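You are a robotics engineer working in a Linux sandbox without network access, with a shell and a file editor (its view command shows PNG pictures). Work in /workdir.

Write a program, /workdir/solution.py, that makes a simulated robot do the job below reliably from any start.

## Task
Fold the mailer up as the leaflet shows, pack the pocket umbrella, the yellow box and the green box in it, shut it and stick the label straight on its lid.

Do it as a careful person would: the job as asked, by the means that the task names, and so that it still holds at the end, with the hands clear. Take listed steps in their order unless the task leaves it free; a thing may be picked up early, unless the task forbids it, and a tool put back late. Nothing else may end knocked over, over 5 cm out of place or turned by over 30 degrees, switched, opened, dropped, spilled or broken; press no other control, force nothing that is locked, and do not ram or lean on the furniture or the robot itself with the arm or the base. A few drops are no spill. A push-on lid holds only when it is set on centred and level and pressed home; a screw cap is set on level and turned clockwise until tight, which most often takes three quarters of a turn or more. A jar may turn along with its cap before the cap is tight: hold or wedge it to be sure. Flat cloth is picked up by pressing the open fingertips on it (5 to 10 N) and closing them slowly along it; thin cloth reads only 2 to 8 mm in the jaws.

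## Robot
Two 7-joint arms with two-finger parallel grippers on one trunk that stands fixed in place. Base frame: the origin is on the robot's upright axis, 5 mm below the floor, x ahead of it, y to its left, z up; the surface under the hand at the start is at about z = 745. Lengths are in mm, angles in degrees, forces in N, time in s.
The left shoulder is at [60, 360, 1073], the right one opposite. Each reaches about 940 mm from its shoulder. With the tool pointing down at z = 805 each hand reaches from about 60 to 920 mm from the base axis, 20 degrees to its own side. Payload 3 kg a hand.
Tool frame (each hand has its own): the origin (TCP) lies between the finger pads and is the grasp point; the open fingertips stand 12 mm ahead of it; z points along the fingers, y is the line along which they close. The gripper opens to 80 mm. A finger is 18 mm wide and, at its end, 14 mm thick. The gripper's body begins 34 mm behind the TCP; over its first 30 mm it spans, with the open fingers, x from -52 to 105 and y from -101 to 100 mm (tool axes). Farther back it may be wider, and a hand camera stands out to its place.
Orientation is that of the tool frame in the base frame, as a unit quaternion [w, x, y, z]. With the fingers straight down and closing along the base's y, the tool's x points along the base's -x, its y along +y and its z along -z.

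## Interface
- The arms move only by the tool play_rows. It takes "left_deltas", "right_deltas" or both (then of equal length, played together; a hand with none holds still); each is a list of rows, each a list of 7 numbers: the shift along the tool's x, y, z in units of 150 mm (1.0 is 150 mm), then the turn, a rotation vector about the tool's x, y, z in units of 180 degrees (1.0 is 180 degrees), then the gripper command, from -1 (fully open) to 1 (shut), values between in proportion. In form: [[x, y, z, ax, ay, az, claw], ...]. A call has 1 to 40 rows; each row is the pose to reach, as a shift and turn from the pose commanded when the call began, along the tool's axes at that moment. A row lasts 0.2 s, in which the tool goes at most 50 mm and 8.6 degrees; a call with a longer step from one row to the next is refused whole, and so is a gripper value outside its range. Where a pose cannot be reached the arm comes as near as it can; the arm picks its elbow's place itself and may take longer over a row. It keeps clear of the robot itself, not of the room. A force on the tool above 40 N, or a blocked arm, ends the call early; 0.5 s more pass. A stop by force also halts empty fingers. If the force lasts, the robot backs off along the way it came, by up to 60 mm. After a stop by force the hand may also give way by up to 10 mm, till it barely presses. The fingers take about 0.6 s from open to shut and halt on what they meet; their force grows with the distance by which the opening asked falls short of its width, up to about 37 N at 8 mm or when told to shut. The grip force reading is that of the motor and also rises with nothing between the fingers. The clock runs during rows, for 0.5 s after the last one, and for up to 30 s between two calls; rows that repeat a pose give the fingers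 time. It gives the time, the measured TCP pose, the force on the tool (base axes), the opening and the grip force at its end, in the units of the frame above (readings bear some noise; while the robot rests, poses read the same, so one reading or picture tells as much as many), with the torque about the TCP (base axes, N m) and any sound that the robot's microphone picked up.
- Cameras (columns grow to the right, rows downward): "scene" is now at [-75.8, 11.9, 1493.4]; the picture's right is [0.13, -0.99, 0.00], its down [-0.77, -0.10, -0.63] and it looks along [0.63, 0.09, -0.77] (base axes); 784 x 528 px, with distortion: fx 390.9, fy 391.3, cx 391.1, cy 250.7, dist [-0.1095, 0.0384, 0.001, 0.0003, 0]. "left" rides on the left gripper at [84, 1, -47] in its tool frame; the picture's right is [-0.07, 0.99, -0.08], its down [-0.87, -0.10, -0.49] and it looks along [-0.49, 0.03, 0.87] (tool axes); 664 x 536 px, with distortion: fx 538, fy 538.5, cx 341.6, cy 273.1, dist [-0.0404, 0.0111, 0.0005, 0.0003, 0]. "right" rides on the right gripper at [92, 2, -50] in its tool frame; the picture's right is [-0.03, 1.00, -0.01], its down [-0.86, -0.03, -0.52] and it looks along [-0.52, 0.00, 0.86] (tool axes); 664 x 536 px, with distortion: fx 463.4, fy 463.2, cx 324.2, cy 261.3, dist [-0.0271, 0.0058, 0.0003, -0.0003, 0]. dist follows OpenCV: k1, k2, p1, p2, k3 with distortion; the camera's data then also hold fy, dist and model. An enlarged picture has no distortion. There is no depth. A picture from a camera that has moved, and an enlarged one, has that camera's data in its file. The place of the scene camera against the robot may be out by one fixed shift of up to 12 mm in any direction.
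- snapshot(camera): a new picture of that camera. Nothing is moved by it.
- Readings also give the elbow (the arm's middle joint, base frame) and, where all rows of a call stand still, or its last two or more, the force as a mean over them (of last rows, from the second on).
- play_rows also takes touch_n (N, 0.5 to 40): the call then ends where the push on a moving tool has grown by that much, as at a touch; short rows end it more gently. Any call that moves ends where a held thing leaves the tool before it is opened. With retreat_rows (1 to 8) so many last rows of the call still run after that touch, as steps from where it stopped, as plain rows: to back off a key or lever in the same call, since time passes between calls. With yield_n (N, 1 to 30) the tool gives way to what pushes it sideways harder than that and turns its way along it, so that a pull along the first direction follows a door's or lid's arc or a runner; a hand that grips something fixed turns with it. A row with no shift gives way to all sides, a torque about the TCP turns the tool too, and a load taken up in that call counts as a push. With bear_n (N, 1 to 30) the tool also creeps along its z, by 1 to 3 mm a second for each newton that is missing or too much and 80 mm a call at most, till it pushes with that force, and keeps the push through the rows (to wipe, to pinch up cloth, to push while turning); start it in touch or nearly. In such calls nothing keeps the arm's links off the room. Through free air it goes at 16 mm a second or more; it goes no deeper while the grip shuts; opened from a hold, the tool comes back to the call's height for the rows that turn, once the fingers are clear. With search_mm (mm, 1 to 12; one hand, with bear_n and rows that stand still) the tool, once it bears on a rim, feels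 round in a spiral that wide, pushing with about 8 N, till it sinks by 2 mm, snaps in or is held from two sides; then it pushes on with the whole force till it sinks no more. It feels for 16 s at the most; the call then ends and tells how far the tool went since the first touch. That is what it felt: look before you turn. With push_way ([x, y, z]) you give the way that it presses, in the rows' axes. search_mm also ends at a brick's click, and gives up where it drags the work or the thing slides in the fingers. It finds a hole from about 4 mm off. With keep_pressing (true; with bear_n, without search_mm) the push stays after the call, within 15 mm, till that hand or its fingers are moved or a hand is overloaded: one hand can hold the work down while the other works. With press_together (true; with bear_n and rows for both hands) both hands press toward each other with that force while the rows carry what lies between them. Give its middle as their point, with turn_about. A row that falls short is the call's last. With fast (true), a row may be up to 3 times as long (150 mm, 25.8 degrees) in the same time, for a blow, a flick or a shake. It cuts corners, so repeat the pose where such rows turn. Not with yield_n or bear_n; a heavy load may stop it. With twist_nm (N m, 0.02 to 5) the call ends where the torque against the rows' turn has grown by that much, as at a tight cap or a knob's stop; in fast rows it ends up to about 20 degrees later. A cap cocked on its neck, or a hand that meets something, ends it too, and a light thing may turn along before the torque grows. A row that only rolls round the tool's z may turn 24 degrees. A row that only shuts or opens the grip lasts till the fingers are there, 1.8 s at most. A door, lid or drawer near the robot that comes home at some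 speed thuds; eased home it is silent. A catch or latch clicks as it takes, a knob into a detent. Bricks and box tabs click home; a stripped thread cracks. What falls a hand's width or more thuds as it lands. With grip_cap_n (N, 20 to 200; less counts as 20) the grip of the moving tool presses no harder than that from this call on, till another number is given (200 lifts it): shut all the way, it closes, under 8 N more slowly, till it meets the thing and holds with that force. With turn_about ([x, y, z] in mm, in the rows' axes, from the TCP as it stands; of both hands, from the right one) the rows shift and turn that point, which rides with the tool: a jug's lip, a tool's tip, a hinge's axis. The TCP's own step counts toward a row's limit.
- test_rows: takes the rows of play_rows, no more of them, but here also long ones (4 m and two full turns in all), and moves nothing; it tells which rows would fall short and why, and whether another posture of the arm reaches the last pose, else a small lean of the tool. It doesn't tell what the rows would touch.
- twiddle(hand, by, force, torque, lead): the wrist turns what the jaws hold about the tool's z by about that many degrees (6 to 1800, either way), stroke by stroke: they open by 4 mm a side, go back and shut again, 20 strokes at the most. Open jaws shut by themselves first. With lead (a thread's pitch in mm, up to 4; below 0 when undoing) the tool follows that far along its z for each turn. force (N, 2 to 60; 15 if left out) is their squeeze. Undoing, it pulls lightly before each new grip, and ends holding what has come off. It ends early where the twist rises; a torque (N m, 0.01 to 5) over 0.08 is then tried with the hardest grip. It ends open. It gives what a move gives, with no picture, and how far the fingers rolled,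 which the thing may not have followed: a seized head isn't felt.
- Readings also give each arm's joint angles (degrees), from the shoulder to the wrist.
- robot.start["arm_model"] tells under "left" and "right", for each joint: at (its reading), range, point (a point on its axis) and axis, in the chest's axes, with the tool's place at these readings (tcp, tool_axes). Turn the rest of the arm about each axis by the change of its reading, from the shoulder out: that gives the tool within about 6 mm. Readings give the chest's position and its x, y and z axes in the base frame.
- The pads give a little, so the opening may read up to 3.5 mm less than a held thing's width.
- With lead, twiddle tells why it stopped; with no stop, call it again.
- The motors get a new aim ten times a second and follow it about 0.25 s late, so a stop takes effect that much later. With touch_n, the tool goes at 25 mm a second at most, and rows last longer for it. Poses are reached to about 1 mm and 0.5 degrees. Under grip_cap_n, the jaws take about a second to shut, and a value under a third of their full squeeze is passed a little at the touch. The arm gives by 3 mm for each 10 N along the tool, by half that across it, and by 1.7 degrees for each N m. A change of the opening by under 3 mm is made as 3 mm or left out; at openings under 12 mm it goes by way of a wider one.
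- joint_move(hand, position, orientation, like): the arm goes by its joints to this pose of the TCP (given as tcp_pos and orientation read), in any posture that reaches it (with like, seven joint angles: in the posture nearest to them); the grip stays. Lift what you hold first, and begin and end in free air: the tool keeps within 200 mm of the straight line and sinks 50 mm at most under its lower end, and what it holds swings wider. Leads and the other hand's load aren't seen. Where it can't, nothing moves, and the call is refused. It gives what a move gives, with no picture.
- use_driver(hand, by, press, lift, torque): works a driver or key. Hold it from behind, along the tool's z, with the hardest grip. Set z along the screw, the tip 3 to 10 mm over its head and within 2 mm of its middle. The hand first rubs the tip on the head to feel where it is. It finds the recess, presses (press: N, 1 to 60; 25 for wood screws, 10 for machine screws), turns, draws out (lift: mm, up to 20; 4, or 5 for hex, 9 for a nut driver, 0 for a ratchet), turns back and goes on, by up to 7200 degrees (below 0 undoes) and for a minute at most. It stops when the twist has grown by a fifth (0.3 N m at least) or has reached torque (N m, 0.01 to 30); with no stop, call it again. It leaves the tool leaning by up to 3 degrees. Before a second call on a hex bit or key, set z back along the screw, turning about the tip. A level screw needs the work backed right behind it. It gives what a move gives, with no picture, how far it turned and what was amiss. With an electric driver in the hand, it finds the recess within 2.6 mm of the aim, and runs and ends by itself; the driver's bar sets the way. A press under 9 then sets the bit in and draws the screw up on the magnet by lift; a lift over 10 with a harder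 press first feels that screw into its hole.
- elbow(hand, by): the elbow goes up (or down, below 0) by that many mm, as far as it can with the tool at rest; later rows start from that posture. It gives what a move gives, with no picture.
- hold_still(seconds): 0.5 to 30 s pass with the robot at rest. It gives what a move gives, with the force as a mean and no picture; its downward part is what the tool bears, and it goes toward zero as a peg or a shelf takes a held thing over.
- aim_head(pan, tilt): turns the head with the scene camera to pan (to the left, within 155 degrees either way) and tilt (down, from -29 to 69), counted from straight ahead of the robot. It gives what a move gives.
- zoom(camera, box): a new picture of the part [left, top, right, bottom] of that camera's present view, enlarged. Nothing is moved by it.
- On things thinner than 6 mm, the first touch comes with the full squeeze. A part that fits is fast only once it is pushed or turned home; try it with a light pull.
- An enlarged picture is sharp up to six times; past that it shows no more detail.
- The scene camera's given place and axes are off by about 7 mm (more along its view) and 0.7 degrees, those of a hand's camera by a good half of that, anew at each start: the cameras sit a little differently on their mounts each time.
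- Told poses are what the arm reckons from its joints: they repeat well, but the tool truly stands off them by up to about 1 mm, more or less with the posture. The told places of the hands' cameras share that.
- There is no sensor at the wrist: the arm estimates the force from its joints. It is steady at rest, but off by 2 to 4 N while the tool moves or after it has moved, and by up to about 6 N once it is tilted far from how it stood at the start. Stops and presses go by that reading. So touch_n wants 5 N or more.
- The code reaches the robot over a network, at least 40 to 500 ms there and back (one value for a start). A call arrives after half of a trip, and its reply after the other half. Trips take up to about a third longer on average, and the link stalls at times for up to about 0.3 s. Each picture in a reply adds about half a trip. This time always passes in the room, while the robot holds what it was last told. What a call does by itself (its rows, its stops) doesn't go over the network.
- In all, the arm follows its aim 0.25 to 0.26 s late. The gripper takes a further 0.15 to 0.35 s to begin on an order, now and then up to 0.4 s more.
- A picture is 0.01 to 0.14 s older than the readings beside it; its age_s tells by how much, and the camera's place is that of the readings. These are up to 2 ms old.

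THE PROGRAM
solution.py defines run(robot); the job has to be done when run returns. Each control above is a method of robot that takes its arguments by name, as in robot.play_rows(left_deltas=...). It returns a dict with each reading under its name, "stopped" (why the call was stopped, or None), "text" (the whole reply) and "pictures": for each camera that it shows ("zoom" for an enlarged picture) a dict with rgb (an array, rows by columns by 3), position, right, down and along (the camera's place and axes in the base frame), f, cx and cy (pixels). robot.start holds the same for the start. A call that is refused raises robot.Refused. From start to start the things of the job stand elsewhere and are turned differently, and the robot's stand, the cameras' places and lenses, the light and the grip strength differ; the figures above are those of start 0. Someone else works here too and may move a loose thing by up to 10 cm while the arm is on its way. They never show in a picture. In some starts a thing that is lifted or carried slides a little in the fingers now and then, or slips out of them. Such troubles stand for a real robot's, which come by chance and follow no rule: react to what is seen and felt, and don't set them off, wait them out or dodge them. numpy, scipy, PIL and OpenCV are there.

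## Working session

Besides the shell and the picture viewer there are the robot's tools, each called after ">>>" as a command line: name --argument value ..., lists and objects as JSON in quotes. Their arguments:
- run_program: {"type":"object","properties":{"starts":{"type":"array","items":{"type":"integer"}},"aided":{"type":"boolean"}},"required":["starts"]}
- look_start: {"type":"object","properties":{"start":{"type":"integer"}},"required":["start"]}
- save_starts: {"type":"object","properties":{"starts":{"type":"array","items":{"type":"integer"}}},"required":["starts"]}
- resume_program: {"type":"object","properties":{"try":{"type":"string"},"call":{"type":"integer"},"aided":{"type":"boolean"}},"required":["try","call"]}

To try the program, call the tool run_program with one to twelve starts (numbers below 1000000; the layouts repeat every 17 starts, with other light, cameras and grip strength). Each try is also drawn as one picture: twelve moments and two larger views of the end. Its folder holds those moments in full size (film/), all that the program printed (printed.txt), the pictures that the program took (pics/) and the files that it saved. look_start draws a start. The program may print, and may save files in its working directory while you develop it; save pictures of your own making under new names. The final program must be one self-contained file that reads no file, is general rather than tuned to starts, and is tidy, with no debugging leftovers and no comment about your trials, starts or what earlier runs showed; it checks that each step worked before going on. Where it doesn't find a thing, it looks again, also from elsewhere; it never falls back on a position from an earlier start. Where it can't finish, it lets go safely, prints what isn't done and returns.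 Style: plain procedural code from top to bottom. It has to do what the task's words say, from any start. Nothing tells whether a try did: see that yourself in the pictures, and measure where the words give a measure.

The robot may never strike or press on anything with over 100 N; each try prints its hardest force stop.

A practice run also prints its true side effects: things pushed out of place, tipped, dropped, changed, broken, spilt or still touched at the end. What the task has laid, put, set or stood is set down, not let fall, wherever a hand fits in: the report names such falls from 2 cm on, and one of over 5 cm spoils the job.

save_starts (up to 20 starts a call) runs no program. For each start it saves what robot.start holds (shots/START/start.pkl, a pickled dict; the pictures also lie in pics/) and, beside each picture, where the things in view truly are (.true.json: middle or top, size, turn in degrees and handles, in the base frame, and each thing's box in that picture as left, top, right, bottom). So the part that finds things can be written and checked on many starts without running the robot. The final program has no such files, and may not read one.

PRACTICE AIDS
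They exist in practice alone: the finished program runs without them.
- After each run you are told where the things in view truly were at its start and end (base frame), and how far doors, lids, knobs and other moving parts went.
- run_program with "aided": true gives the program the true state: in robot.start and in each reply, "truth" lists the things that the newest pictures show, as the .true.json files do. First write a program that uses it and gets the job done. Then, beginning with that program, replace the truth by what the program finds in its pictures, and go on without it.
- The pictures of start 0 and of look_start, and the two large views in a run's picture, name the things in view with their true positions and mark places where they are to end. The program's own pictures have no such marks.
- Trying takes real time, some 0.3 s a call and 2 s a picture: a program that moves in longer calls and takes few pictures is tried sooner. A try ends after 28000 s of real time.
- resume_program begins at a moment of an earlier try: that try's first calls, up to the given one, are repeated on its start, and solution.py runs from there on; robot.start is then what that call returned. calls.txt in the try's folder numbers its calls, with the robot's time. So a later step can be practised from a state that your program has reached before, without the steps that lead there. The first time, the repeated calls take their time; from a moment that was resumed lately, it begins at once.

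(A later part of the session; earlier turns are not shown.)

```bash
cd /workdir; cat src/10_core.py src/20_camera.py
```

```text
import re

import cv2
import numpy as np
from numpy.linalg import inv, norm
from scipy.ndimage import gaussian_filter1d
from scipy.optimize import least_squares
from scipy.spatial.transform import Rotation

X, Y, Z = np.eye(3)
HANDS = ("left", "right")
SIDE = {"left": -1, "right": 1}
OTHER = {"left": "right", "right": "left"}
SHOULDER = {"left": np.array([60, 360, 1073]), "right": np.array([60, -360, 1073])}

state = {}


class Trouble(Exception):
    """A step did not work."""


# ---------------------------------------------------------------- poses

def sin(degrees):
    return np.sin(np.radians(degrees))


def cos(degrees):
    return np.cos(np.radians(degrees))


def wrap(degrees, period=360):
    return (degrees + period / 2) % period - period / 2


def unit(vector):
    return np.asarray(vector, float) / norm(vector)


def heading(vector):
    return np.degrees(np.arctan2(vector[1], vector[0]))


def rot(axis, degrees):
    return Rotation.from_rotvec(unit(axis) * np.radians(degrees)).as_matrix()


def axes(z, x):
    """The rotation with this z axis and the x axis nearest to x."""
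    z = unit(z)
    x = unit(x - z * np.dot(x, z))
    return np.column_stack([x, np.cross(z, x), z])


def pose(position, rotation=np.eye(3)):
    result = np.eye(4)
    result[:3, :3], result[:3, 3] = rotation, position
    return result


def about(point, axis, degrees):
    """The motion that turns about a line."""
    turn = rot(axis, degrees)
    return pose(point - turn @ point, turn)


def carry(frame, points):
    return np.asarray(points, float) @ frame[:3, :3].T + frame[:3, 3]


def up(frame, height):
    return pose([0, 0, height]) @ frame


def back(frame, distance):
    """A tool pose drawn back along its fingers."""
    return frame @ pose([0, 0, -distance])


def tip(rotation, place, y=0, x=0, z=12):
    """The tool pose that puts the tool's point (x, y, z) at a place."""
    return pose(place - rotation @ [x, y, z], rotation)


def between(first, second, part):
    turn = Rotation.from_matrix(first[:3, :3].T @ second[:3, :3]).as_rotvec()
    return pose(first[:3, 3] * (1 - part) + second[:3, 3] * part,
                first[:3, :3] @ Rotation.from_rotvec(turn * part).as_matrix())


def gap(first, second):
    """Distance and angle between two poses."""
    turn = Rotation.from_matrix(first[:3, :3].T @ second[:3, :3])
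    return np.array([norm(first[:3, 3] - second[:3, 3]), np.degrees(turn.magnitude())])


# ---------------------------------------------------------------- moving the arms

def reading(hand, name):
    return np.array(state["readings"][f"{hand}_{name}"], float)


def measured(hand):
    w, x, y, z = reading(hand, "orientation")
    return pose(reading(hand, "tcp_pos"), Rotation.from_quat([x, y, z, w]).as_matrix())


def aim(hand):
    """The pose that the hand was last told."""
    return state["aim"][hand]


def begin(robot):
    state.update(robot=robot, clicks=0, readings=robot.hold_still(seconds=0.5), table=pose(745 * Z), things={},
                 mount={camera: np.eye(4) for camera in ("scene", *HANDS)})
    state["aim"] = {hand: measured(hand) for hand in HANDS}
    state["opening"] = {hand: float(reading(hand, "grip_width")) for hand in HANDS}


def spread_rows(paths, step, turn):
    """Cuts the hands' waypoints into rows of (pose, opening) that keep in step."""
    rows = {hand: [(aim(hand), state["opening"][hand])] for hand in paths}
    for index in range(max(map(len, paths.values()))):
        legs = {}
        for hand, path in paths.items():
            goal = path[min(index, len(path) - 1)]
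            legs[hand] = rows[hand][-1] + (goal if isinstance(goal, tuple) else (goal, rows[hand][-1][1]))
        count = int(max(max(gap(leg[0], leg[2]) / [step, turn]) for leg in legs.values()) * 0.999) + 1
        for hand, (start, was, goal, opening) in legs.items():
            rows[hand] += [(between(start, goal, part), was + (opening - was) * part)
                           for part in np.arange(1, count + 1) / count]
    return {hand: found[1:] + found[-1:] for hand, found in rows.items()}


def go(paths, step=30, turn=6, **options):
    """Moves hands through waypoints: poses or (pose, opening). Returns why it stopped, or None."""
    rows = spread_rows({hand: path if isinstance(path, list) else [path] for hand, path in paths.items()}, step, turn)
    while any(rows.values()):
        deltas = {}
        for hand in rows:
            moves = [(inv(aim(hand)) @ goal, opening) for goal, opening in rows[hand][:40]]
            deltas[hand + "_deltas"] = [
                np.r_[move[:3, 3] / 150, Rotation.from_matrix(move[:3, :3]).as_rotvec() / np.pi,
                      np.clip(1 - opening / 40, -1, 1)].tolist() for move, opening in moves]
        reply = state["readings"] = state["robot"].play_rows(**deltas, **options)
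        state["clicks"] += reply["text"].count("click")
        stop_row = re.search(r"row (\d+)", reply["stopped"] or "")
        played = int(stop_row[1]) if stop_row else 40
        for hand in rows:
            state["aim"][hand], state["opening"][hand] = rows[hand][:played][-1]
            rows[hand] = rows[hand][played:]
        if reply["stopped"]:
            state["aim"] = {hand: measured(hand) for hand in HANDS}
            # Card that slides out from between open fingers ends a call as well, and does no harm.
            if "held thing left" not in reply["stopped"] or not all(state["opening"][hand] for hand in rows):
                return reply["stopped"]
        elif "out of reach" in reply["text"]:
            short = [hand for hand in rows if any(gap(aim(hand), measured(hand)) > [6, 4])]
            state["aim"].update({hand: measured(hand) for hand in short})
            if short:
                return "out of reach"
    return None


def jaws(hand, opening, **options):
    go({hand: (aim(hand), opening)}, **options)
    return float(reading(hand, "grip_width"))


def twist(hand, tool):
    """How far a hand is turned about its fingers from the middle of its range."""
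    return wrap(heading(tool[:3, 0]) - heading(tool[:3, 3] - SHOULDER[hand]) - 180 - 45 * SIDE[hand])


def swing(hand, goal):
    """Takes the arm by its joints to an upright pose, with its elbow up and its wrist straight."""
    like = [SIDE[hand] * heading(goal[:3, 3] - SHOULDER[hand]), 0, 0, 140, 0, 40, -45 - SIDE[hand] * twist(hand, goal)]
    x, y, z, w = Rotation.from_matrix(goal[:3, :3]).as_quat().tolist()
    state["readings"] = state["robot"].joint_move(
        hand=hand, position=goal[:3, 3].tolist(), orientation=[w, x, y, z], like=[float(angle) for angle in like])
    state["aim"][hand] = measured(hand)


def bear(hand, force):
    """Presses straight down with this force."""
    for attempt in range(4):
        error = reading(hand, "wrist_force") - [0, 0, force]
        if attempt and max(abs(error)) < 3:
            break
        go({hand: pose(np.clip(error * [0.25, 0.25, 0.3], -6, 6)) @ aim(hand)}, step=2)


def settle(hand):
    """A free hand stands where it was told to."""
    state["aim"][hand] = measured(hand)


def move(hand, path, step=30, turn=6, **options):
    stopped = go({hand: path}, step, turn, **options)
    if stopped:
        raise Trouble(f"the {hand} arm stopped: {stopped}")


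def both(paths, step=20, turn=6):
    stopped = go(paths, step, turn)
    if stopped:
        raise Trouble(f"the arms stopped: {stopped}")


def glide(hand, path, step=40):
    """Moves through free air."""
    move(hand, path, step, 8)
    goal = aim(hand)
    if any(gap(goal, measured(hand)) > [2, 1]):
        state["readings"] = state["robot"].hold_still(seconds=0.5)
        settle(hand)
        move(hand, goal)


def leaning(camera, along_x=0, along_y=0):
    """Fingers down, the hand camera toward a heading, the wrist leant toward x and y."""
    lean = np.hypot(along_x, along_y)
    upright = axes(-Z, [cos(camera), sin(camera), 0])
    return rot([-along_y, along_x, 0], lean) @ upright if lean else upright


def wrist(tool):
    return back(tool, 207)[:3, 3]


def above(hand, tool, height):
    """A pose higher up; close to the shoulder it leans outward, to stay in reach."""
    outward = (wrist(tool) - SHOULDER[hand]) * [1, 1, 0]
    lean = np.clip((380 - norm(outward)) / 3.5, 0, min(30, height / 3))
    return pose(tool[:3, 3] + height * Z, rot(np.cross(Z, outward), lean) @ tool[:3, :3])


# ---------------------------------------------------------------- pictures

def view_of(picture, camera):
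    """A picture with its camera's pose, corrected as far as the camera is calibrated."""
    told = pose(picture["position"], axes(picture["along"], np.array(picture["right"], float)))
    distortion = picture.get("dist")
    return {"camera": camera, "told": told, "pose": told @ state["mount"][camera],
            "focal": np.array([picture["f"], picture.get("fy") or picture["f"]]),
            "centre": np.array([picture["cx"], picture["cy"]]),
            "distortion": np.zeros(5) if distortion is None else np.array(distortion, float),
            "tone": np.log(picture["rgb"].astype(np.float32) + 6)}


def look(camera):
    return view_of(state["robot"].snapshot(camera=camera)["pictures"][camera], camera)


def look_at(place, radius):
    """An enlarged picture of the scene camera."""
    whole = dict(state["scene"], pose=state["scene"]["told"] @ state["mount"]["scene"])
    size = np.array(whole["tone"].shape[1::-1])
    half = np.minimum(whole["focal"] * radius / carry(inv(whole["pose"]), place)[2] * [1.2, 1], size / 2 - 1)
    middle = np.clip(project(whole, place), half, size - 1 - half)
    box = [int(edge) for edge in np.r_[middle - half, middle + half]]
    return view_of(state["robot"].zoom(camera="scene", box=box)["pictures"]["zoom"], "scene")


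def project(view, points):
    local = carry(inv(view["pose"]), points)
    x, y = np.moveaxis(np.clip(local[..., :2] / np.maximum(local[..., 2:], 1), -2, 2), -1, 0)
    k1, k2, p1, p2, k3 = view["distortion"]
    square = np.minimum(x * x + y * y, 2.5)
    radial = 1 + square * (k1 + square * (k2 + square * k3))
    bent = [x * radial + 2 * p1 * x * y + p2 * (square + 2 * x * x), y * radial + 2 * p2 * x * y + p1 * (square + 2 * y * y)]
    return np.stack(bent, -1) * view["focal"] + view["centre"]


def on_level(view, pixels, height):
    """Where the pixels' rays meet a level plane."""
    flat = (np.reshape(pixels, (-1, 1, 2)) - view["centre"]) / view["focal"]
    flat = cv2.undistortPoints(flat, np.eye(3), view["distortion"])[:, 0]
    rays = np.c_[flat, np.ones(len(flat))] @ view["pose"][:3, :3].T
    eye = view["pose"][:3, 3]
    return eye + rays * (height - eye[2]) / np.minimum(rays[:, 2:], -0.01)


def in_picture(view, pixels, border=2):
    return np.all((pixels >= border) & (pixels < np.array(view["tone"].shape[1::-1]) - 1 - border), -1)


def sample(view, image, points):
    """The image's values at a grid of points in space, and whether the picture holds them."""
    pixels = project(view, points).astype(np.float32)
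    return cv2.remap(image, pixels, None, cv2.INTER_LINEAR, borderMode=cv2.BORDER_REPLICATE), in_picture(view, pixels)


def blurred(image, width):
    return cv2.GaussianBlur(image, (0, 0), width)


def warmth(view):
    """High on cardboard, low on the table, whatever the light."""
    return blurred(view["tone"] @ np.float32([0.7, 0.3, -1]), 0.8)


def brightness(view):
    return blurred(view["tone"].mean(2), 0.6)


def flat_pose(x, y, z, turn):
    return pose([x, y, z], rot(Z, turn))


def flat_numbers(frame):
    return np.r_[frame[:3, 3], heading(frame[:3, 0])]


def nudge(numbers):
    """A small motion: a shift and a rotation vector in degrees."""
    return pose(numbers[:3], Rotation.from_rotvec(np.radians(numbers[3:])).as_matrix())


def along_outline(corners, spacing, margin=0):
    """Points on an anticlockwise outline, and its outward normals there."""
    corners = np.c_[corners, np.zeros(len(corners))]
    points, normals = [], []
    for first, second in zip(corners, np.roll(corners, -1, 0)):
        length = norm(second - first)
        count = int(round((length - 2 * margin) / spacing))
        for index in range(count):
            points.append(first + unit(second - first) * (length / 2 + spacing * (index - (count - 1) / 2)))
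            normals.append(np.cross(unit(second - first), Z))
    return np.array(points), np.array(normals)


def find_edges(view, image, points, normals, reach):
    """Where the image falls most steeply along each normal: the pixels, and the size of each fall."""
    scale = np.median(norm(project(view, points + normals) - project(view, points), axis=1))
    count = int(2 * reach * scale) + 6
    offsets = np.arange(-count, count + 1) / (2 * scale)
    lines = points[:, None] + offsets[:, None] * normals[:, None]
    aside = np.cross(normals, unit(view["pose"][:3, 3] - points.mean(0)))[:, None] / scale
    values = np.mean([sample(view, image, lines + step * aside)[0] for step in (-2, -1, 0, 1, 2)], 0)
    falls = -gaussian_filter1d(values, 2, axis=1, order=1)[:, 4:-4] * 7
    rows, best = np.arange(len(points)), falls[:, 1:-1].argmax(1) + 1
    before, peak, after = (falls[rows, best + step] for step in (-1, 0, 1))
    shift = np.clip((after - before) / np.maximum(4 * peak - 2 * before - 2 * after, 1e-9), -1, 1)
    pixels = project(view, points + normals * (offsets[best + 4] + shift / (2 * scale))[:, None])
    return pixels, peak * (peak > np.maximum(before, after)) * in_picture(view, pixels, 4)


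def misfit(view, points, normals, pixels):
    """How far the pixels lie beyond the points along their normals, in mm."""
    start = project(view, points)
    outward = project(view, points + normals) - start
    return np.sum((pixels - start) * outward, 1) / np.maximum(np.sum(outward ** 2, 1), 1e-6)
```

```bash
cd /workdir; cat src/22_mailer.py src/24_things.py src/30_survey.py
```

```text
# ---------------------------------------------------------------- seeing the mailer
# The mailer's frame: u to the right, v toward the lid, w up, from the table under the bottom panel's middle.

CARD, HALF_DEPTH, HALF_WIDTH, WALL, LID, WING_HINGE = 3.0, 61.6, 103.3, 58.0, 119.4, 91.7
BLANK_MIDDLE = np.array([0, 45, 0])


def rectangle(left, right, near, far):
    return np.array([(left, near), (right, near), (right, far), (left, far)], float)


def list_panels():
    """Each panel's parent, a point and the axis of its crease, and its outline in the flat blank."""
    flap = [(87.5, 239), (87.5, 269.5), (84.5, 280.5), (76.5, 288), (66, 291)]
    ear = [(100, 65), (157.7, 65), (157.7, 101.5), (133, 115.5), (100, 117.5)]
    wing = [(92, 123), (100, 123), (111, 128.5), (119, 136), (126.5, 146), (134.5, 159), (141, 172), (141, 215), (92, 233)]
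    panels = {"bottom": ("table", (0, 0), X, rectangle(-HALF_WIDTH, HALF_WIDTH, -HALF_DEPTH, HALF_DEPTH)),
              "front wall": ("bottom", (0, -HALF_DEPTH), -X, rectangle(-100, 100, -119.8, -HALF_DEPTH)),
              "back wall": ("bottom", (0, HALF_DEPTH), X, rectangle(-100, 100, HALF_DEPTH, 119.6)),
              "lid": ("back wall", (0, 119.6), X, rectangle(-93, 93, 119.6, 239)),
              "flap": ("lid", (0, 239), X, np.array(flap + [(-u, v) for u, v in flap[::-1]]))}
    for hand, side in SIDE.items():
        for name, parent, crease, outline in (
                ("front ear", "front wall", 100, [(u, -v) for u, v in ear[::-1]]), ("back ear", "back wall", 100, ear),
                ("wing", "lid", WING_HINGE, wing), ("outer wall", "bottom", HALF_WIDTH, rectangle(HALF_WIDTH, 161.5, -63.3, 63.3)),
                ("wall top", hand + " outer wall", 161.3, rectangle(161.3, 168, -59.5, 59.5)),
                ("inner wall", hand + " wall top", 168, [(168, -59.5), (224.5, -56.3), (224.5, 56.3), (168, 59.5)])):
            panels[f"{hand} {name}"] = parent, (side * crease, 0), -side * Y, (np.array(outline) * [side, 1])[::side]
    return panels


PANELS = list_panels()
TRAY = {name: 90 if name.startswith(HANDS) else 88 for name in PANELS if "wall" in name or "ear" in name}
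SHUT = {**TRAY, "lid": 92, "flap": 90, "left wing": 90, "right wing": 90}
RIMS = {name: along_outline(panel[3], 5, 1.5) for name, panel in PANELS.items()}


def panel_frames(frame, folds):
    """The frames of the panels' middle planes."""
    frames = {"table": frame @ pose(CARD / 2 * Z)}
    for name, (parent, crease, axis, _) in PANELS.items():
        frames[name] = frames[parent] @ about([*crease, 0], axis, folds[name]) if name in folds else frames[parent]
    return frames


def rims(view, frames):
    """Points on all panels' edges, and the directions in which the camera sees past them."""
    points = np.vstack([carry(frames[name], rim[0]) for name, rim in RIMS.items()])
    normals = np.vstack([rim[1] @ frames[name][:3, :3].T for name, rim in RIMS.items()])
    faces = np.vstack([np.tile(frames[name][:3, 2], (len(rim[0]), 1)) for name, rim in RIMS.items()])
    outward = np.cross(np.cross(faces, normals), points - view["pose"][:3, 3])
    outward *= (np.copysign(1, np.sum(outward * normals, 1)) / norm(outward, axis=1))[:, None]
    return points + faces * np.copysign(CARD / 2, np.sum(outward * faces, 1))[:, None], outward


def on_silhouette(view, frames):
    covered = np.zeros(view["tone"].shape[:2], np.uint8)
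    for name, (*_, outline) in PANELS.items():
        corners = project(view, carry(frames[name], np.c_[outline, np.zeros(len(outline))]))
        cv2.fillPoly(covered, [np.round(corners).astype(np.int32)], 1)
    points, outward = rims(view, frames)
    hidden, seen = sample(view, covered, points + outward * [[[4]], [[7]]])
    return seen.all(0) & ~hidden.any(0)


def mailer_edges(view, frames, reach):
    """Which rim points show against the background, at which pixels, and how many should."""
    expected = np.flatnonzero(on_silhouette(view, frames))
    if len(expected) < 10:
        raise Trouble("the mailer is out of view")
    points, outward = rims(view, frames)
    pixels, falls = find_edges(view, warmth(view), points[expected], outward[expected], reach)
    return expected[falls > 0.04], pixels[falls > 0.04], len(expected)


def rim_misfit(view, frames, edges):
    points, outward = rims(view, frames)
    return misfit(view, points[edges[0]], outward[edges[0]], edges[1])


def fit_mailer(views, frame, freedom, folds={}, loose=(), reaches=(14, 8, 4, 3)):
    """Fits the mailer's pose, within a freedom in mm and degrees, and its loose folds.

    Also gives the share of the silhouette that then fits."""
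    def unpack(numbers):
        return frame @ nudge(numbers[:6] * freedom), {**folds, **{name: folds.get(name, 0) + 20 * change
                                                                  for name, change in zip(loose, numbers[6:])}}

    def errors(numbers):
        frames = panel_frames(*unpack(numbers))
        return np.concatenate([rim_misfit(view, frames, found) for view, found in zip(views, edges)])

    numbers = np.zeros(6 + len(loose))
    for reach in reaches:
        edges = [mailer_edges(view, panel_frames(*unpack(numbers)), reach) for view in views]
        numbers = least_squares(lambda trial: np.r_[errors(trial), trial], numbers, loss="cauchy", f_scale=reach / 4,
                                max_nfev=15).x
    return *unpack(numbers), np.sum(abs(errors(numbers)) < 1.5) / sum(found[2] for found in edges)


def from_above(view, image, frame, xs, ys):
    return sample(view, image, carry(frame, np.stack(np.broadcast_arrays(xs[:, None], ys, 0), -1)))


def search_blank(view, height):
    """The flat blank's rough pose: where its outline agrees best with the picture's edges."""
    xs, ys = np.arange(100, 1100, 4.0), np.arange(-700, 700, 4.0)
    image, seen = from_above(view, warmth(view), pose(height * Z), xs, ys)
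    slope = np.stack(np.gradient(blurred(image, 1.2)), -1) * seen[..., None]
    slope /= np.hypot(norm(slope, axis=2), 0.02)[..., None]
    found = []
    for turn in range(0, 360, 4):
        shape = np.zeros((135, 135), np.float32)
        for *_, outline in PANELS.values():
            cells = (outline - BLANK_MIDDLE[:2]) @ rot(Z, turn)[:2, :2].T / 4 + 67
            cv2.fillPoly(shape, [np.round(cells[:, ::-1]).astype(np.int32)], 1)
        _, score, _, (column, row) = cv2.minMaxLoc(cv2.matchTemplate(slope, np.stack(np.gradient(shape), -1), cv2.TM_CCORR))
        found.append((score, xs[row + 67], ys[column + 67], height, turn))
    return flat_pose(*max(found)[1:]) @ pose(-BLANK_MIDDLE)


def fit_cameras(views, frame, height_doubt):
    """Fits the cameras' mounts and the flat blank's pose to several views of it."""
    edges = [mailer_edges(view, panel_frames(fit_mailer([view], frame, [15, 15, 15, 1, 1, 3], reaches=(25, 14, 8, 4))[0], {}), 3)
             for view in views]
    doubt = {"scene": [10, 10, 14, 0.7, 0.7, 0.7], "left": [4, 4, 4, 0.4, 0.4, 0.4], "right": [4, 4, 4, 0.4, 0.4, 0.4]}

    def unpack(numbers):
        mounts = {camera: nudge(part * doubt[camera]) for camera, part in zip(doubt, numbers[4:].reshape(3, 6))}
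        return frame @ flat_pose(*numbers[:4] * [30, 30, height_doubt, 3]), mounts

    def errors(numbers):
        blank, mounts = unpack(numbers)
        return np.concatenate([rim_misfit(dict(view, pose=view["told"] @ mounts[view["camera"]]), panel_frames(blank, {}), found)
                               for view, found in zip(views, edges)] + [numbers / 4] * 64)

    frame, state["mount"] = unpack(least_squares(errors, np.zeros(22), loss="soft_l1", max_nfev=30).x)
    return frame


# ---------------------------------------------------------------- seeing the table and what stands on it

ITEMS = ("pocket umbrella", "yellow box", "green box")
SIZES = {"pocket umbrella": (145, 43, 25), "yellow box": (62, 36, 22), "green box": (70, 37, 24), "label feeder": (119, 107, 73)}
LABEL = rectangle(-30, 30, -45, 45)
TABLE = rectangle(4, 590, -595, 595)


def find_table(view, near):
    """The table's frame: the middle of its front edge, x inward."""
    def falls(turn):
        image, seen = from_above(view, view["tone"][..., 2].copy(), flat_pose(*near, turn), xs, ys)
        return [np.clip(slope, -0.3, 0.3) * seen for slope in np.gradient(blurred(image, 0.7))]

    xs, ys = np.arange(-450, 300, 2.0), np.arange(-900, 900, 2.0)
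    turn = max(np.arange(-20, 20, 0.5), key=lambda turn: falls(turn)[0][:, 200:700].sum(1).max())
    inward, leftward = falls(turn)
    front = inward[:, 200:700].sum(1).argmax()
    ends = np.mean(np.clip(blurred(leftward, 1.5), -0.03, 0.03)[front + 5:front + 220], 0)
    return flat_pose(*near, turn) @ pose([xs[front], ys[np.argmax(ends[:300] - ends[600:]) + 300], 0])


def region(view, frame, outline):
    """The part of a picture that shows a level outline."""
    mask = np.zeros(view["tone"].shape[:2], np.uint8)
    return cv2.fillPoly(mask, [np.round(project(view, carry(frame, along_outline(outline, 10)[0]))).astype(np.int32)], 1) > 0


def table_top(view):
    return region(view, state["table"], TABLE)


def table_tint(view):
    """The colour that the bare table has in this camera."""
    tones = view["tone"][table_top(view)]
    tint = np.median(tones[tones[:, 2] > np.percentile(tones[:, 2], 40)], 0)
    return tint - tint.mean()


def colour_of(view, name):
    """How much each pixel looks like this thing; 1 is about half way from the table's colour to the thing's."""
    red, green, blue = np.moveaxis(blurred(view["tone"], 0.8) - state["tint"][view["camera"]], 2, 0)
    if name == "yellow box":
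        return ((red + green) / 2 - blue) / 0.52
    if name == "green box":
        return (green - red) / 0.29 * (green > blue - 0.05)
    return (blue - red + 0.6 * (np.percentile(green[table_top(view)], 70) - green)) / 0.5


def patches(view, name, level):
    """The convex outlines, in pixels, of the patches on the table that have this thing's colour."""
    top = table_top(view)
    if not top.any():
        return []
    coloured = cv2.morphologyEx(((colour_of(view, name) > level) & top).astype(np.uint8), cv2.MORPH_OPEN, np.ones((3, 3)))
    joined = cv2.morphologyEx(coloured, cv2.MORPH_CLOSE, np.ones((5, 5)))
    return [cv2.convexHull(contour)[:, 0] for contour in cv2.findContours(joined, cv2.RETR_EXTERNAL, cv2.CHAIN_APPROX_SIMPLE)[0]]


def blob_of(view, name, level, near):
    """The patch that has this thing's size as well, or None."""
    blobs = []
    for hull in patches(view, name, level):
        middle = on_level(view, hull.mean(0), state["table"][2, 3])[0]
        model = project(view, middle + solid(name, SIZES[name])).astype(np.float32)
        ratio = (cv2.contourArea(hull) + 1) / (cv2.contourArea(cv2.convexHull(model)) + 1)
        if 0.5 < ratio < 1.8 and in_picture(view, hull).all() and (near is None or norm(middle - near) < 150):
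            blobs.append((abs(np.log(ratio)), hull))
    return min(blobs, key=lambda blob: blob[0])[1] if blobs else None


def lies_there(view, name):
    """Whether a close picture, which may hold only part of an item, shows it where it is thought to lie."""
    place, (length, width, height) = state["things"][name]
    inset = along_outline(rectangle(8 - length / 2, length / 2 - 8, 9 - width / 2, width / 2 - 9), 4)[0] + height * Z
    pixels = project(view, carry(place, inset))
    pixels = pixels[in_picture(view, pixels, 6)].tolist()
    return any(sum(cv2.pointPolygonTest(hull, pixel, False) > 0 for pixel in pixels) >= 0.9 * len(pixels)
               for hull in patches(view, name, 0.8))


def solid(name, size):
    """Points whose convex hull is the thing."""
    section = [(-1, -1), (-1, 1), (1, -1), (1, 1)]
    if name == "pocket umbrella":
        section = [(y * across, z * high) for y, z in section for across, high in ((1, 0.3), (0.8, 0.8), (0.3, 1))]
    return np.array([(x, y, z + 1) for x in (-1, 1) for y, z in section]) * size / 2


def fit_solid(name, sights):
    """Fits a thing's place, turn and size to its outlines in some views."""
    size, height = np.array(SIZES[name]), state["table"][2, 3]
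    ways = np.array([cos(np.arange(0, 360, 7.5)), sin(np.arange(0, 360, 7.5))])

    def errors(numbers):
        points = carry(flat_pose(*numbers[:2], height, numbers[2]), solid(name, numbers[3:]))
        return np.concatenate([((project(view, points) @ ways).max(0) - (hull @ ways).max(0) - 0.7)
                               * norm(points[0] - view["pose"][:3, 3]) / view["focal"][0] for view, hull in sights]
                              + [15 * (numbers[3:] / size - 1)])

    middle = on_level(sights[0][0], sights[0][1].mean(0), height + size[2] / 2)[0]
    return min((least_squares(errors, np.r_[middle[:2], turn, size], loss="soft_l1", max_nfev=20) for turn in range(0, 180, 45)),
               key=lambda fit: fit.cost)


def fit_thing(views, name, near=None):
    """A thing's pose on the table and its size, from the views that show it whole, or None."""
    found = []
    for level in (1, 0.8, 1.25):
        sights = [(view, hull) for view in views for hull in [blob_of(view, name, level, near)] if hull is not None]
        if sights:
            fit = fit_solid(name, sights)
            found.append((max(np.std(fit.fun) / 3.5, *abs(fit.x[3:] / SIZES[name] - 1) / [0.25, 0.35, 0.45]), *fit.x))
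            if min(found)[0] < 0.5:
                break
    state["debug"] = min(found) if found else None
    if not found or min(found)[0] > 1:
        return None
    _, x, y, turn, *size = min(found)
    return flat_pose(x, y, state["table"][2, 3], turn), np.array(size)


def contents(view):
    """The items that show in the tray's opening, each with how far to the right it lies."""
    rim = up(state["box"], WALL)
    opening, found = region(view, rim, rectangle(-93, 93, -58, 58)), {}
    for name, level, share in zip(ITEMS, (1.3, 0.9, 0.9), (0.12, 0.02, 0.02)):
        pixels = np.argwhere(opening & (colour_of(view, name) > level))[:, ::-1]
        if len(pixels) > share * opening.sum():
            found[name] = carry(inv(rim), on_level(view, pixels.mean(0), rim[2, 3]))[0, 0]
    return found


def fit_label(views, frame, freedom):
    """Fits the label's pose to its edges against what it lies on. Also gives the share of them that fit."""
    def errors(numbers):
        trial = frame @ flat_pose(*numbers * freedom)
        return np.concatenate([misfit(view, carry(trial, points), normals @ trial[:3, :3].T, pixels)[falls > 0.15]
                               for view, (pixels, falls) in zip(views, edges)])

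    points, normals = along_outline(LABEL, 3, 2)
    images = [cv2.morphologyEx(blurred(view["tone"][..., 2], 0.6), cv2.MORPH_CLOSE, np.ones((7, 7))) for view in views]
    numbers = np.zeros(4)
    for reach in (12, 6, 3):
        trial = frame @ flat_pose(*numbers * freedom)
        edges = [find_edges(view, image, carry(trial, points), normals @ trial[:3, :3].T, reach) for view, image in zip(views, images)]
        numbers = least_squares(lambda trial: np.r_[errors(trial), trial], numbers, loss="cauchy", f_scale=reach / 4).x
    return frame @ flat_pose(*numbers * freedom), np.sum(abs(errors(numbers)) < 1) / (len(points) * len(views))


def label_on_feeder(views, feeder):
    """The label's pose: its free end, toward -y, stands out over the feeder's front."""
    tops = [feeder[0] @ flat_pose(0, 0, SIZES["label feeder"][2] + 1.5, turn) for turn in range(0, 360, 90)]
    top = max(tops, key=lambda top: from_above(views[0], brightness(views[0]), top, np.arange(-20, 21), np.arange(-45, -10))[0].mean())
    return fit_label(views, top @ pose(-43 * Y), [10, 10, len(views) - 1, 5])


# ---------------------------------------------------------------- looking round

def withdraw(*hands):
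    """Takes hands up and out of the scene camera's view, into an easy posture."""
    go({hand: above(hand, aim(hand), max(0, state["table"][2, 3] + 200 - aim(hand)[2, 3])) for hand in hands}, 45)
    for hand in hands:
        rest = pose([390, -440 * SIDE[hand], 1090], leaning(180 + 90 * SIDE[hand]))
        if any(gap(aim(hand), rest) > 5):
            swing(hand, rest)


def let_go():
    """Sets down what the hands carry, opens them and takes them clear."""
    for hand in HANDS:
        width = reading(hand, "grip_width")
        settle(hand)
        if state["opening"][hand] == 0 and width > 20:
            go({hand: up(aim(hand), state["table"][2, 3] + 16 - aim(hand)[2, 3])}, 4, touch_n=8)
        jaws(hand, min(width + 15, 80))
        go({hand: back(aim(hand), 70)}, 15)
    withdraw(*HANDS)


def feel(hand, goal, force=6):
    """Goes down slowly till the fingers touch, and tells how far above the goal that was."""
    if not go({hand: up(goal, -25)}, 2, touch_n=force):
        raise Trouble(f"the {hand} hand felt nothing under it")
    return measured(hand)[2, 3] - goal[2, 3] + 0.3 * reading(hand, "wrist_force")[2]


def find_blank():
    """Finds the flat blank anywhere on the table."""
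    state["scene"] = look("scene")
    rough = search_blank(state["scene"], state["table"][2, 3])
    return fit_mailer([look_at(carry(rough, BLANK_MIDDLE), 270)], rough, [20, 20, 0 if "tint" in state else 20, 0, 0, 5])[::2]


def calibrate():
    """Finds the blank and the table, and calibrates the cameras on the blank from several sides."""
    for head in (None, (0, 55), (20, 45), (-20, 45)):
        if head:
            state["robot"].aim_head(pan=head[0], tilt=head[1])
        blank, share = find_blank()
        if share > 0.45:
            break
    else:
        raise Trouble("the flat mailer was not found")
    middle = carry(blank, BLANK_MIDDLE)
    views, heights = [look_at(middle, 270)], []
    for hand, side in SIDE.items():
        for camera in 180 + side * np.array([120, 30, -60]):
            glide(hand, (pose(middle + [100 * cos(camera) - 40, 100 * sin(camera) - 60 * side, 280], leaning(camera)), 80))
            views.append(look(hand))
        blank = fit_cameras(views, blank, 15)
        spot = tip(leaning(180 + 45 * side), carry(blank, BLANK_MIDDLE) + [40, -40 * side, CARD])
        glide(hand, (up(spot, 28), 0))
        heights.append(blank[2, 3] + feel(hand, spot))
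        withdraw(hand)
    blank[2, 3] = np.mean(heights)
    state["box"] = fit_cameras(views, blank, 0)
    views = {camera: look(camera) for camera in state["mount"]}
    state["table"] = find_table(views["scene"], carry(state["box"], BLANK_MIDDLE))
    state["tint"] = {camera: table_tint(view) for camera, view in views.items()}


def nearest_hand(place):
    return "left" if place[1, 3] > state["box"][1, 3] else "right"


def find(name, hands=HANDS):
    """Finds a thing on the table with the scene camera or, failing that, with the hands' cameras."""
    found = fit_thing([look("scene")], name)
    if found:
        found = fit_thing([look_at(found[0][:3, 3] + 15 * Z, 130)], name, found[0][:3, 3])
    for aside in (None, 400, 200):
        for hand in hands:
            if not found:
                withdraw(hand)
                if aside:
                    glide(hand, state["table"] @ pose([300, -aside * SIDE[hand], 340], leaning(0)))
                found = fit_thing([look(hand)], name) or fit_thing([look("scene")], name)
                withdraw(hand)
    if not found:
        raise Trouble(f"the {name} was not found")
    state["things"][name] = found
    return found


def locate_mailer(folds, loose=()):
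    """Measures where the folded mailer stands. Gives the angles of its folds and the items that show in it."""
    view = look_at(carry(state["box"], [0, 30, 80]), 210)
    frame, folds, share = fit_mailer([view], state["box"], [15, 15, 0, 0, 0, 5], folds, loose, (25, 14, 8, 4, 3))
    keep('locate', [view])
    if share < 0.3:
        raise Trouble("the mailer does not look as it should")
    state["box"] = frame
    check_box("locate", share, {name: folds[name] for name in loose})
    return folds, contents(view)
```

```bash
cd /workdir; cat src/35_room.py src/40_start.py
```

```text
# ---------------------------------------------------------------- room to work in
# Zones are rectangles (left, right, near, far) of the mailer's frame that the card or the hands sweep low down.

BLANK_ZONE = [(-229, 229, -62, 62), (-205, 205, -120, 120), (-142, 142, 120, 235), (-89, 89, 235, 292)]
CAGE_ZONE = BLANK_ZONE + [(-275, 275, -92, 92), (-193, 193, -180, 180)]
FOLD_ZONE = [(-274, 274, -180, 170), (-298, 298, -122, 40), (-395, 395, -45, 15)]
LID_ZONE = [(-255, 255, -80, 120), (-170, 170, -165, 240)]
LOW_ZONE = [(-240, 240, -165, 200), (-370, 370, -38, 8)]

HAND_POINTS = np.array([(x, y, z) for x in (-22, 22) for y in range(-101, 102, 20) for z in (-36, -70)]
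                       + [(x, y, z) for x, z in ((-52, -42), (-52, -80), (75, -34), (105, -34), (105, -64)) for y in (-20, 20)]
                       + [(x, side * y, z) for x in (-10, 10) for side in (-1, 1) for y, z in ((20, 12), (53, 12), (70, -25))])


def clearance(frames, zone, points):
    """How far the points stay outside a zone, for each of the zone's frames."""
    frames = np.reshape(frames, (-1, 4, 4))
    local = (points - frames[:, None, :3, 3]) @ frames[:, :3, :3]
    u, v = local[..., :1], local[..., 1:2]
    left, right, near, far = np.transpose(zone)
    return np.max([left - u, u - right, near - v, v - far], 0).min((1, 2))


def footprint(name):
    """A thing's frame and its zone in it."""
    place, size = state["things"][name]
    if name == "label feeder":
        return state["label"], [(-61, 61, -22, 98), (-31, 31, -46, 0)]
    return place, [(-size[0] / 2 - 2, size[0] / 2 + 2, -size[1] / 2 - 3, size[1] / 2 + 3)]


def rim_of(name):
    frame, zone = footprint(name)
    return carry(frame, np.vstack([np.r_[along_outline(rectangle(*part), 15)[0], np.c_[rectangle(*part), np.zeros(4)]]
                                   for part in zone]))


def hand_clearance(poses, names):
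    """How far a hand at these poses stays from these things."""
    points = np.vstack([carry(tool, HAND_POINTS) for tool in poses])
    gaps = [50]
    for name in names:
        low = points[points[:, 2] < state["table"][2, 3] + SIZES[name][2] + 8]
        if len(low):
            gaps.append(clearance(*footprint(name), low)[0])
    return min(gaps)


def strain(hand, wrists):
    """How far wrist positions lie outside the range in which the arm works well."""
    distance = norm(wrists - SHOULDER[hand], axis=-1)
    return np.maximum(400 - distance, 0) + 3 * np.maximum(distance - 750, 0)


def work_place(zone, wrists):
    """The mailer's pose that keeps a zone off the feeder and suits both arms best."""
    table = state["table"]
    frames = np.array([flat_pose(*carry(table, [depth, aside, 0]), turn) for depth in range(90, 271, 10)
                       for aside in range(-200, 301, 10) for turn in range(-110, -69, 5)])
    cost = (0.3 * abs(frames[:, 0, 3] - 520) + (frames[:, 1, 3] / 16) ** 2 + 100 * abs(frames[:, 0, 0])
            + 20 * np.maximum(10 - clearance(frames, zone, rim_of("label feeder")), 0))
    for hand in HANDS:
        points = (np.array(wrists) * [SIDE[hand], 1, 1]) @ frames[:, :3, :3].transpose(0, 2, 1) + frames[:, None, :3, 3]
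        cost += strain(hand, points).max(1)
    return frames[cost.argmin()]


def blank_route():
    """Poses that turn the blank's lid away from the robot and leave its front edge just over the table's."""
    table, start = state["table"], inv(state["table"]) @ state["box"]
    corners = np.vstack([panel[3] for panel in PANELS.values()])
    first, turn = heading(start[:3, 0]), wrap(-90 - heading(start[:3, 0]))
    asides = carry(start, BLANK_MIDDLE)[1], carry(inv(table), [table[0, 3] + 100, 70, 0])[1]
    deepest = [(corners @ start[0, :2]).max() + start[0, 3], *[np.clip(745 - table[0, 3], 320, 440)] * 2, 390]
    route = [state["box"]]
    for part in np.linspace(0, 1, int(abs(turn) / 5) + 4):
        turned = rot(Z, first + part * turn)
        depth = np.interp(part, [0, 0.2, 0.8, 1], deepest) if abs(turn) > 40 else np.interp(part, [0, 1], deepest[::3])
        place = [depth - (corners @ turned[0, :2]).max(), np.interp(part, [0, 1], asides) - turned[1] @ BLANK_MIDDLE, 0]
        frames = np.array([table @ pose(place + shift * Y, turned) for shift in range(0, 400, 3)])
        route.append(frames[np.argmax(clearance(frames, CAGE_ZONE, rim_of("label feeder")) > 15)])
    return [between(route[0], route[1], part) for part in (0, 0.25, 0.5, 0.75)] + route[1:]


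def plan_work():
    state["route"] = blank_route()
    state["places"] = {"folding": work_place(FOLD_ZONE, [(75, -62, 250), (390, -15, 200), (140, -100, 250)]),
                       "packing": work_place(LID_ZONE, [(250, -50, 270), (300, 150, 230), (270, 210, 180), (0, -100, 270)])}


def room_for(name, place, turning):
    """How clear an item at this place is of the work, and how much room it leaves the hand that takes it."""
    rim = carry(place @ inv(state["things"][name][0]), rim_of(name))
    gaps = [clearance(list(state["places"].values()), LOW_ZONE, rim).min(),
            clearance(*footprint("label feeder"), place[None, :3, 3])[0] - 115]
    if turning:
        gaps.append(clearance(state["route"], BLANK_ZONE, rim).min())
    return min(gaps + [clearance(*footprint(other), rim)[0] - 20 for other in state["things"] if other != name])


def parking_place(hand, name, turning):
    """The nearest place on the hand's side where the item is out of the way."""
    place, size = state["things"][name]
    border = int(size[0] / 2) + 30
    spots = [carry(state["table"], [depth, -SIDE[hand] * aside, 0]) for aside in range(600 - border, 100, -20)
             for depth in range(border, (560 if aside > 330 + border else 440) - border, 20)]
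    return min((pose(spot, place[:3, :3]) for spot in spots),
               key=lambda spot: 0.2 * gap(spot, place)[0] + strain(hand, spot[:3, 3] + 230 * Z)
               + 10 * max(25 - room_for(name, spot, turning), 0))


# ---------------------------------------------------------------- taking things up

def grasps(hand, name, packing):
    """The ways to take an item, as (cost, waypoints): along or across it, upright or leaning."""
    place, size = state["things"][name]
    middle = place[:3, 3] + (4 if name == "pocket umbrella" else size[2] - 15) * Z
    found = []
    for quarter in range(4):
        upright = leaning(heading(place[:3, 0]) + 90 * quarter)
        if quarter % 2 and name != "pocket umbrella":
            # One finger first slides the box a little, so that the other is sure to pass its far end.
            tilted, along = upright @ rot(X, 17), upright[:, 1]
            end = middle + along * size[0] / 2
            found.append((30, 80, [tip(tilted, end + 8 * along, 40), tip(tilted, end - 3 * along, 40),
                                   tip(upright, end - 3 * along, 40), tip(upright, middle - 3 * along)]))
        elif quarter % 2 == 0 and (name == "pocket umbrella" or not packing):
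            for lean, tilt in [(0, 0)] if packing else [(0, 0), (20, 0), (35, 0), (-15, 0), (0, 20), (0, -20)]:
                grasp = tip(upright @ rot(Y, lean) @ rot(X, tilt), middle + 0.4 * abs(tilt) * Z + 10 * packing * upright[:, 0])
                found.append((abs(lean) + 3 * abs(tilt), min(size[1] + 34, 80), [grasp]))
    others = [other for other in state["things"] if other != name]
    return min(found, key=lambda way: way[0] + 0.1 * abs(twist(hand, way[2][0])) + 10 * max(abs(twist(hand, way[2][0])) - 140, 0)
               + 2 * max(strain(hand, wrist(way[2][0])) - 70, 0) + 20 * max(8 - hand_clearance(way[2], others), 0))[1:]


def turn_to(hand, goal):
    """Waypoints to a pose that turn the hand the way its wrist allows."""
    start = aim(hand)
    halfway = between(start, goal, 0.5)
    if abs(twist(hand, goal) - twist(hand, start)) > 120:
        halfway = pose(halfway[:3, 3], leaning(0))
        halfway = pose(halfway[:3, 3], leaning((twist(hand, start) + twist(hand, goal)) / 2 - twist(hand, halfway)))
    return [halfway, goal]


def take(hand, name, packing):
    """Looks at an item from close by, grips it, and tells how wide the grip is."""
    for attempt in range(6):
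        expected = state["things"][name][0][:3, 3]
        opening, way = grasps(hand, name, packing)
        swing(hand, above(hand, pose(expected, leaning(heading(way[-1][:3, 0]))), 165))
        jaws(hand, 80)
        views = [look(hand), look_at(expected, 130)]
        place, size = state["things"][name] = fit_thing(views, name, expected) or fit_thing(views[:1], name, expected) or find(name, [hand])
        if norm(place[:3, 3] - expected) > 25:
            continue
        check_item(name, views)
        opening, way = grasps(hand, name, packing)
        glide(hand, turn_to(hand, above(hand, way[0], 100)) + [(above(hand, way[0], 55), opening)])
        view = look(hand)
        if lies_there(view, name):
            if not (go({hand: up(way[0], 25)}, 15) or go({hand: way[0]}, 6, touch_n=12) or go({hand: way}, 6, 3)):
                width = jaws(hand, 0, grip_cap_n=20)
                if abs(width - size[0 if len(way) > 1 else 1]) < 10:
                    return width
                jaws(hand, opening)
        else:
            keep('moved', [view])
        log('again', name)
        glide(hand, [up(aim(hand), 30), above(hand, way[0], 150)])
    raise Trouble(f"the {name} could not be taken up")


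def lift_over(hand, name, goal):
    """Waypoints that carry an item to above a pose, as low as the feeder allows."""
    line = np.linspace(aim(hand)[:3, 3], goal[:3, 3], 20)
    height = 42 if clearance(*footprint("label feeder"), line)[0] > state["things"][name][1][0] / 2 + 30 else 95
    return [above(hand, tool, height) for tool in [aim(hand)] + turn_to(hand, goal)]


def park(name, turning):
    hand = nearest_hand(state["things"][name][0])
    width = take(hand, name, False)
    place, size = state["things"][name]
    spot = parking_place(hand, name, turning)
    goal = spot @ inv(place) @ aim(hand)
    move(hand, lift_over(hand, name, goal) + [up(goal, 12)], 25)
    go({hand: up(goal, 0.5)}, 4, touch_n=8)
    jaws(hand, min(width + 20, 80))
    glide(hand, [up(aim(hand), 30), above(hand, aim(hand), 130)])
    state["things"][name] = spot, size


def clear_room():
    for attempt in range(8):
        blocking = [name for name in ITEMS if room_for(name, state["things"][name][0], True) < 5]
        if not blocking:
            return
        try:
            park(blocking[-1], True)
        except Trouble as trouble:
            print(f"Trying again: {trouble}.")
            let_go()
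            find(blocking[-1])


# ---------------------------------------------------------------- turning the blank

def in_corner(corner, quarter, clear=0):
    """The shut fingers standing in the corner between an ear and a side wall, in the mailer's frame."""
    half = np.array([9, 13.8] if quarter % 2 == 0 else [13.8, 9])
    return tip(leaning(90 * quarter), np.r_[corner * ([160.5, 64.5] + half + clear), 1.4])


def plan_stroke(route):
    """The right hand's corner, with the left hand opposite, that takes the blank farthest along its route."""
    strokes = []
    for corner in np.array([(1, 1), (1, -1), (-1, 1), (-1, -1)]):
        slants = np.array([abs(wrap(heading(frame[:2, :2] @ (corner * [170, 75])) + 90)) for frame in route])
        reaches = np.array([max(norm(carry(frame, [*corner * [170, 75] * SIDE[hand], 220]) - SHOULDER[hand]) for hand in HANDS)
                            for frame in route])
        count = np.argmax(np.r_[(slants > 72) | (reaches > 790), True])
        strokes.append((count - slants[:count].max(initial=0) / 100, count, corner))
    _, count, corner = max(strokes, key=lambda stroke: stroke[0])
    return route[:count], corner


def push_blank(route):
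    """Slides the blank between two fingers in opposite corners."""
    route, corner = plan_stroke(route)
    corners, quarters = {hand: corner * SIDE[hand] for hand in HANDS}, {}
    for hand in HANDS:
        def cost(quarter):
            poses = [route[0] @ in_corner(corners[hand], quarter, 7)] + [frame @ in_corner(corners[hand], quarter) for frame in route]
            turned = max(abs(twist(hand, tool)) for tool in poses)
            return turned + 30 * max(turned - 150, 0) + 20 * max(10 - hand_clearance(poses, ["label feeder"]), 0)
        quarters[hand] = min(range(4), key=cost)

    def stand(hand, frame, clear=0, height=0):
        return up(frame @ in_corner(corners[hand], quarters[hand], clear), height)

    for hand in HANDS:
        swing(hand, above(hand, stand(hand, route[0], 7), 130))
    both({hand: (above(hand, stand(hand, route[0], 7), 30), 0) for hand in HANDS})
    if not (go({hand: [stand(hand, route[0], 7, 8), stand(hand, route[0], 6), stand(hand, route[0])] for hand in HANDS}, 4)
            or go({hand: [stand(hand, frame) for frame in route] for hand in HANDS}, 15)):
        go({hand: [stand(hand, route[-1], 2), stand(hand, route[-1], 3, 8)] for hand in HANDS})
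    both({hand: up(aim(hand), 20) for hand in HANDS}, 7)


def turn_blank():
    for attempt in range(7):
        withdraw(*HANDS)
        state["box"], share = find_blank()
        check_box("blank", share)
        if share < 0.45:
            raise Trouble("the flat mailer was lost from sight")
        route = blank_route()
        aside, _, _, turn = flat_numbers(inv(route[-1]) @ state["box"])
        overhang = -carry(inv(state["table"]) @ state["box"], [75, -120, 0])[0]
        if 12 < overhang < 32 and abs(aside) < 25 and abs(turn) < 5:
            return
        push_blank(route)
    raise Trouble("the blank could not be turned")
```

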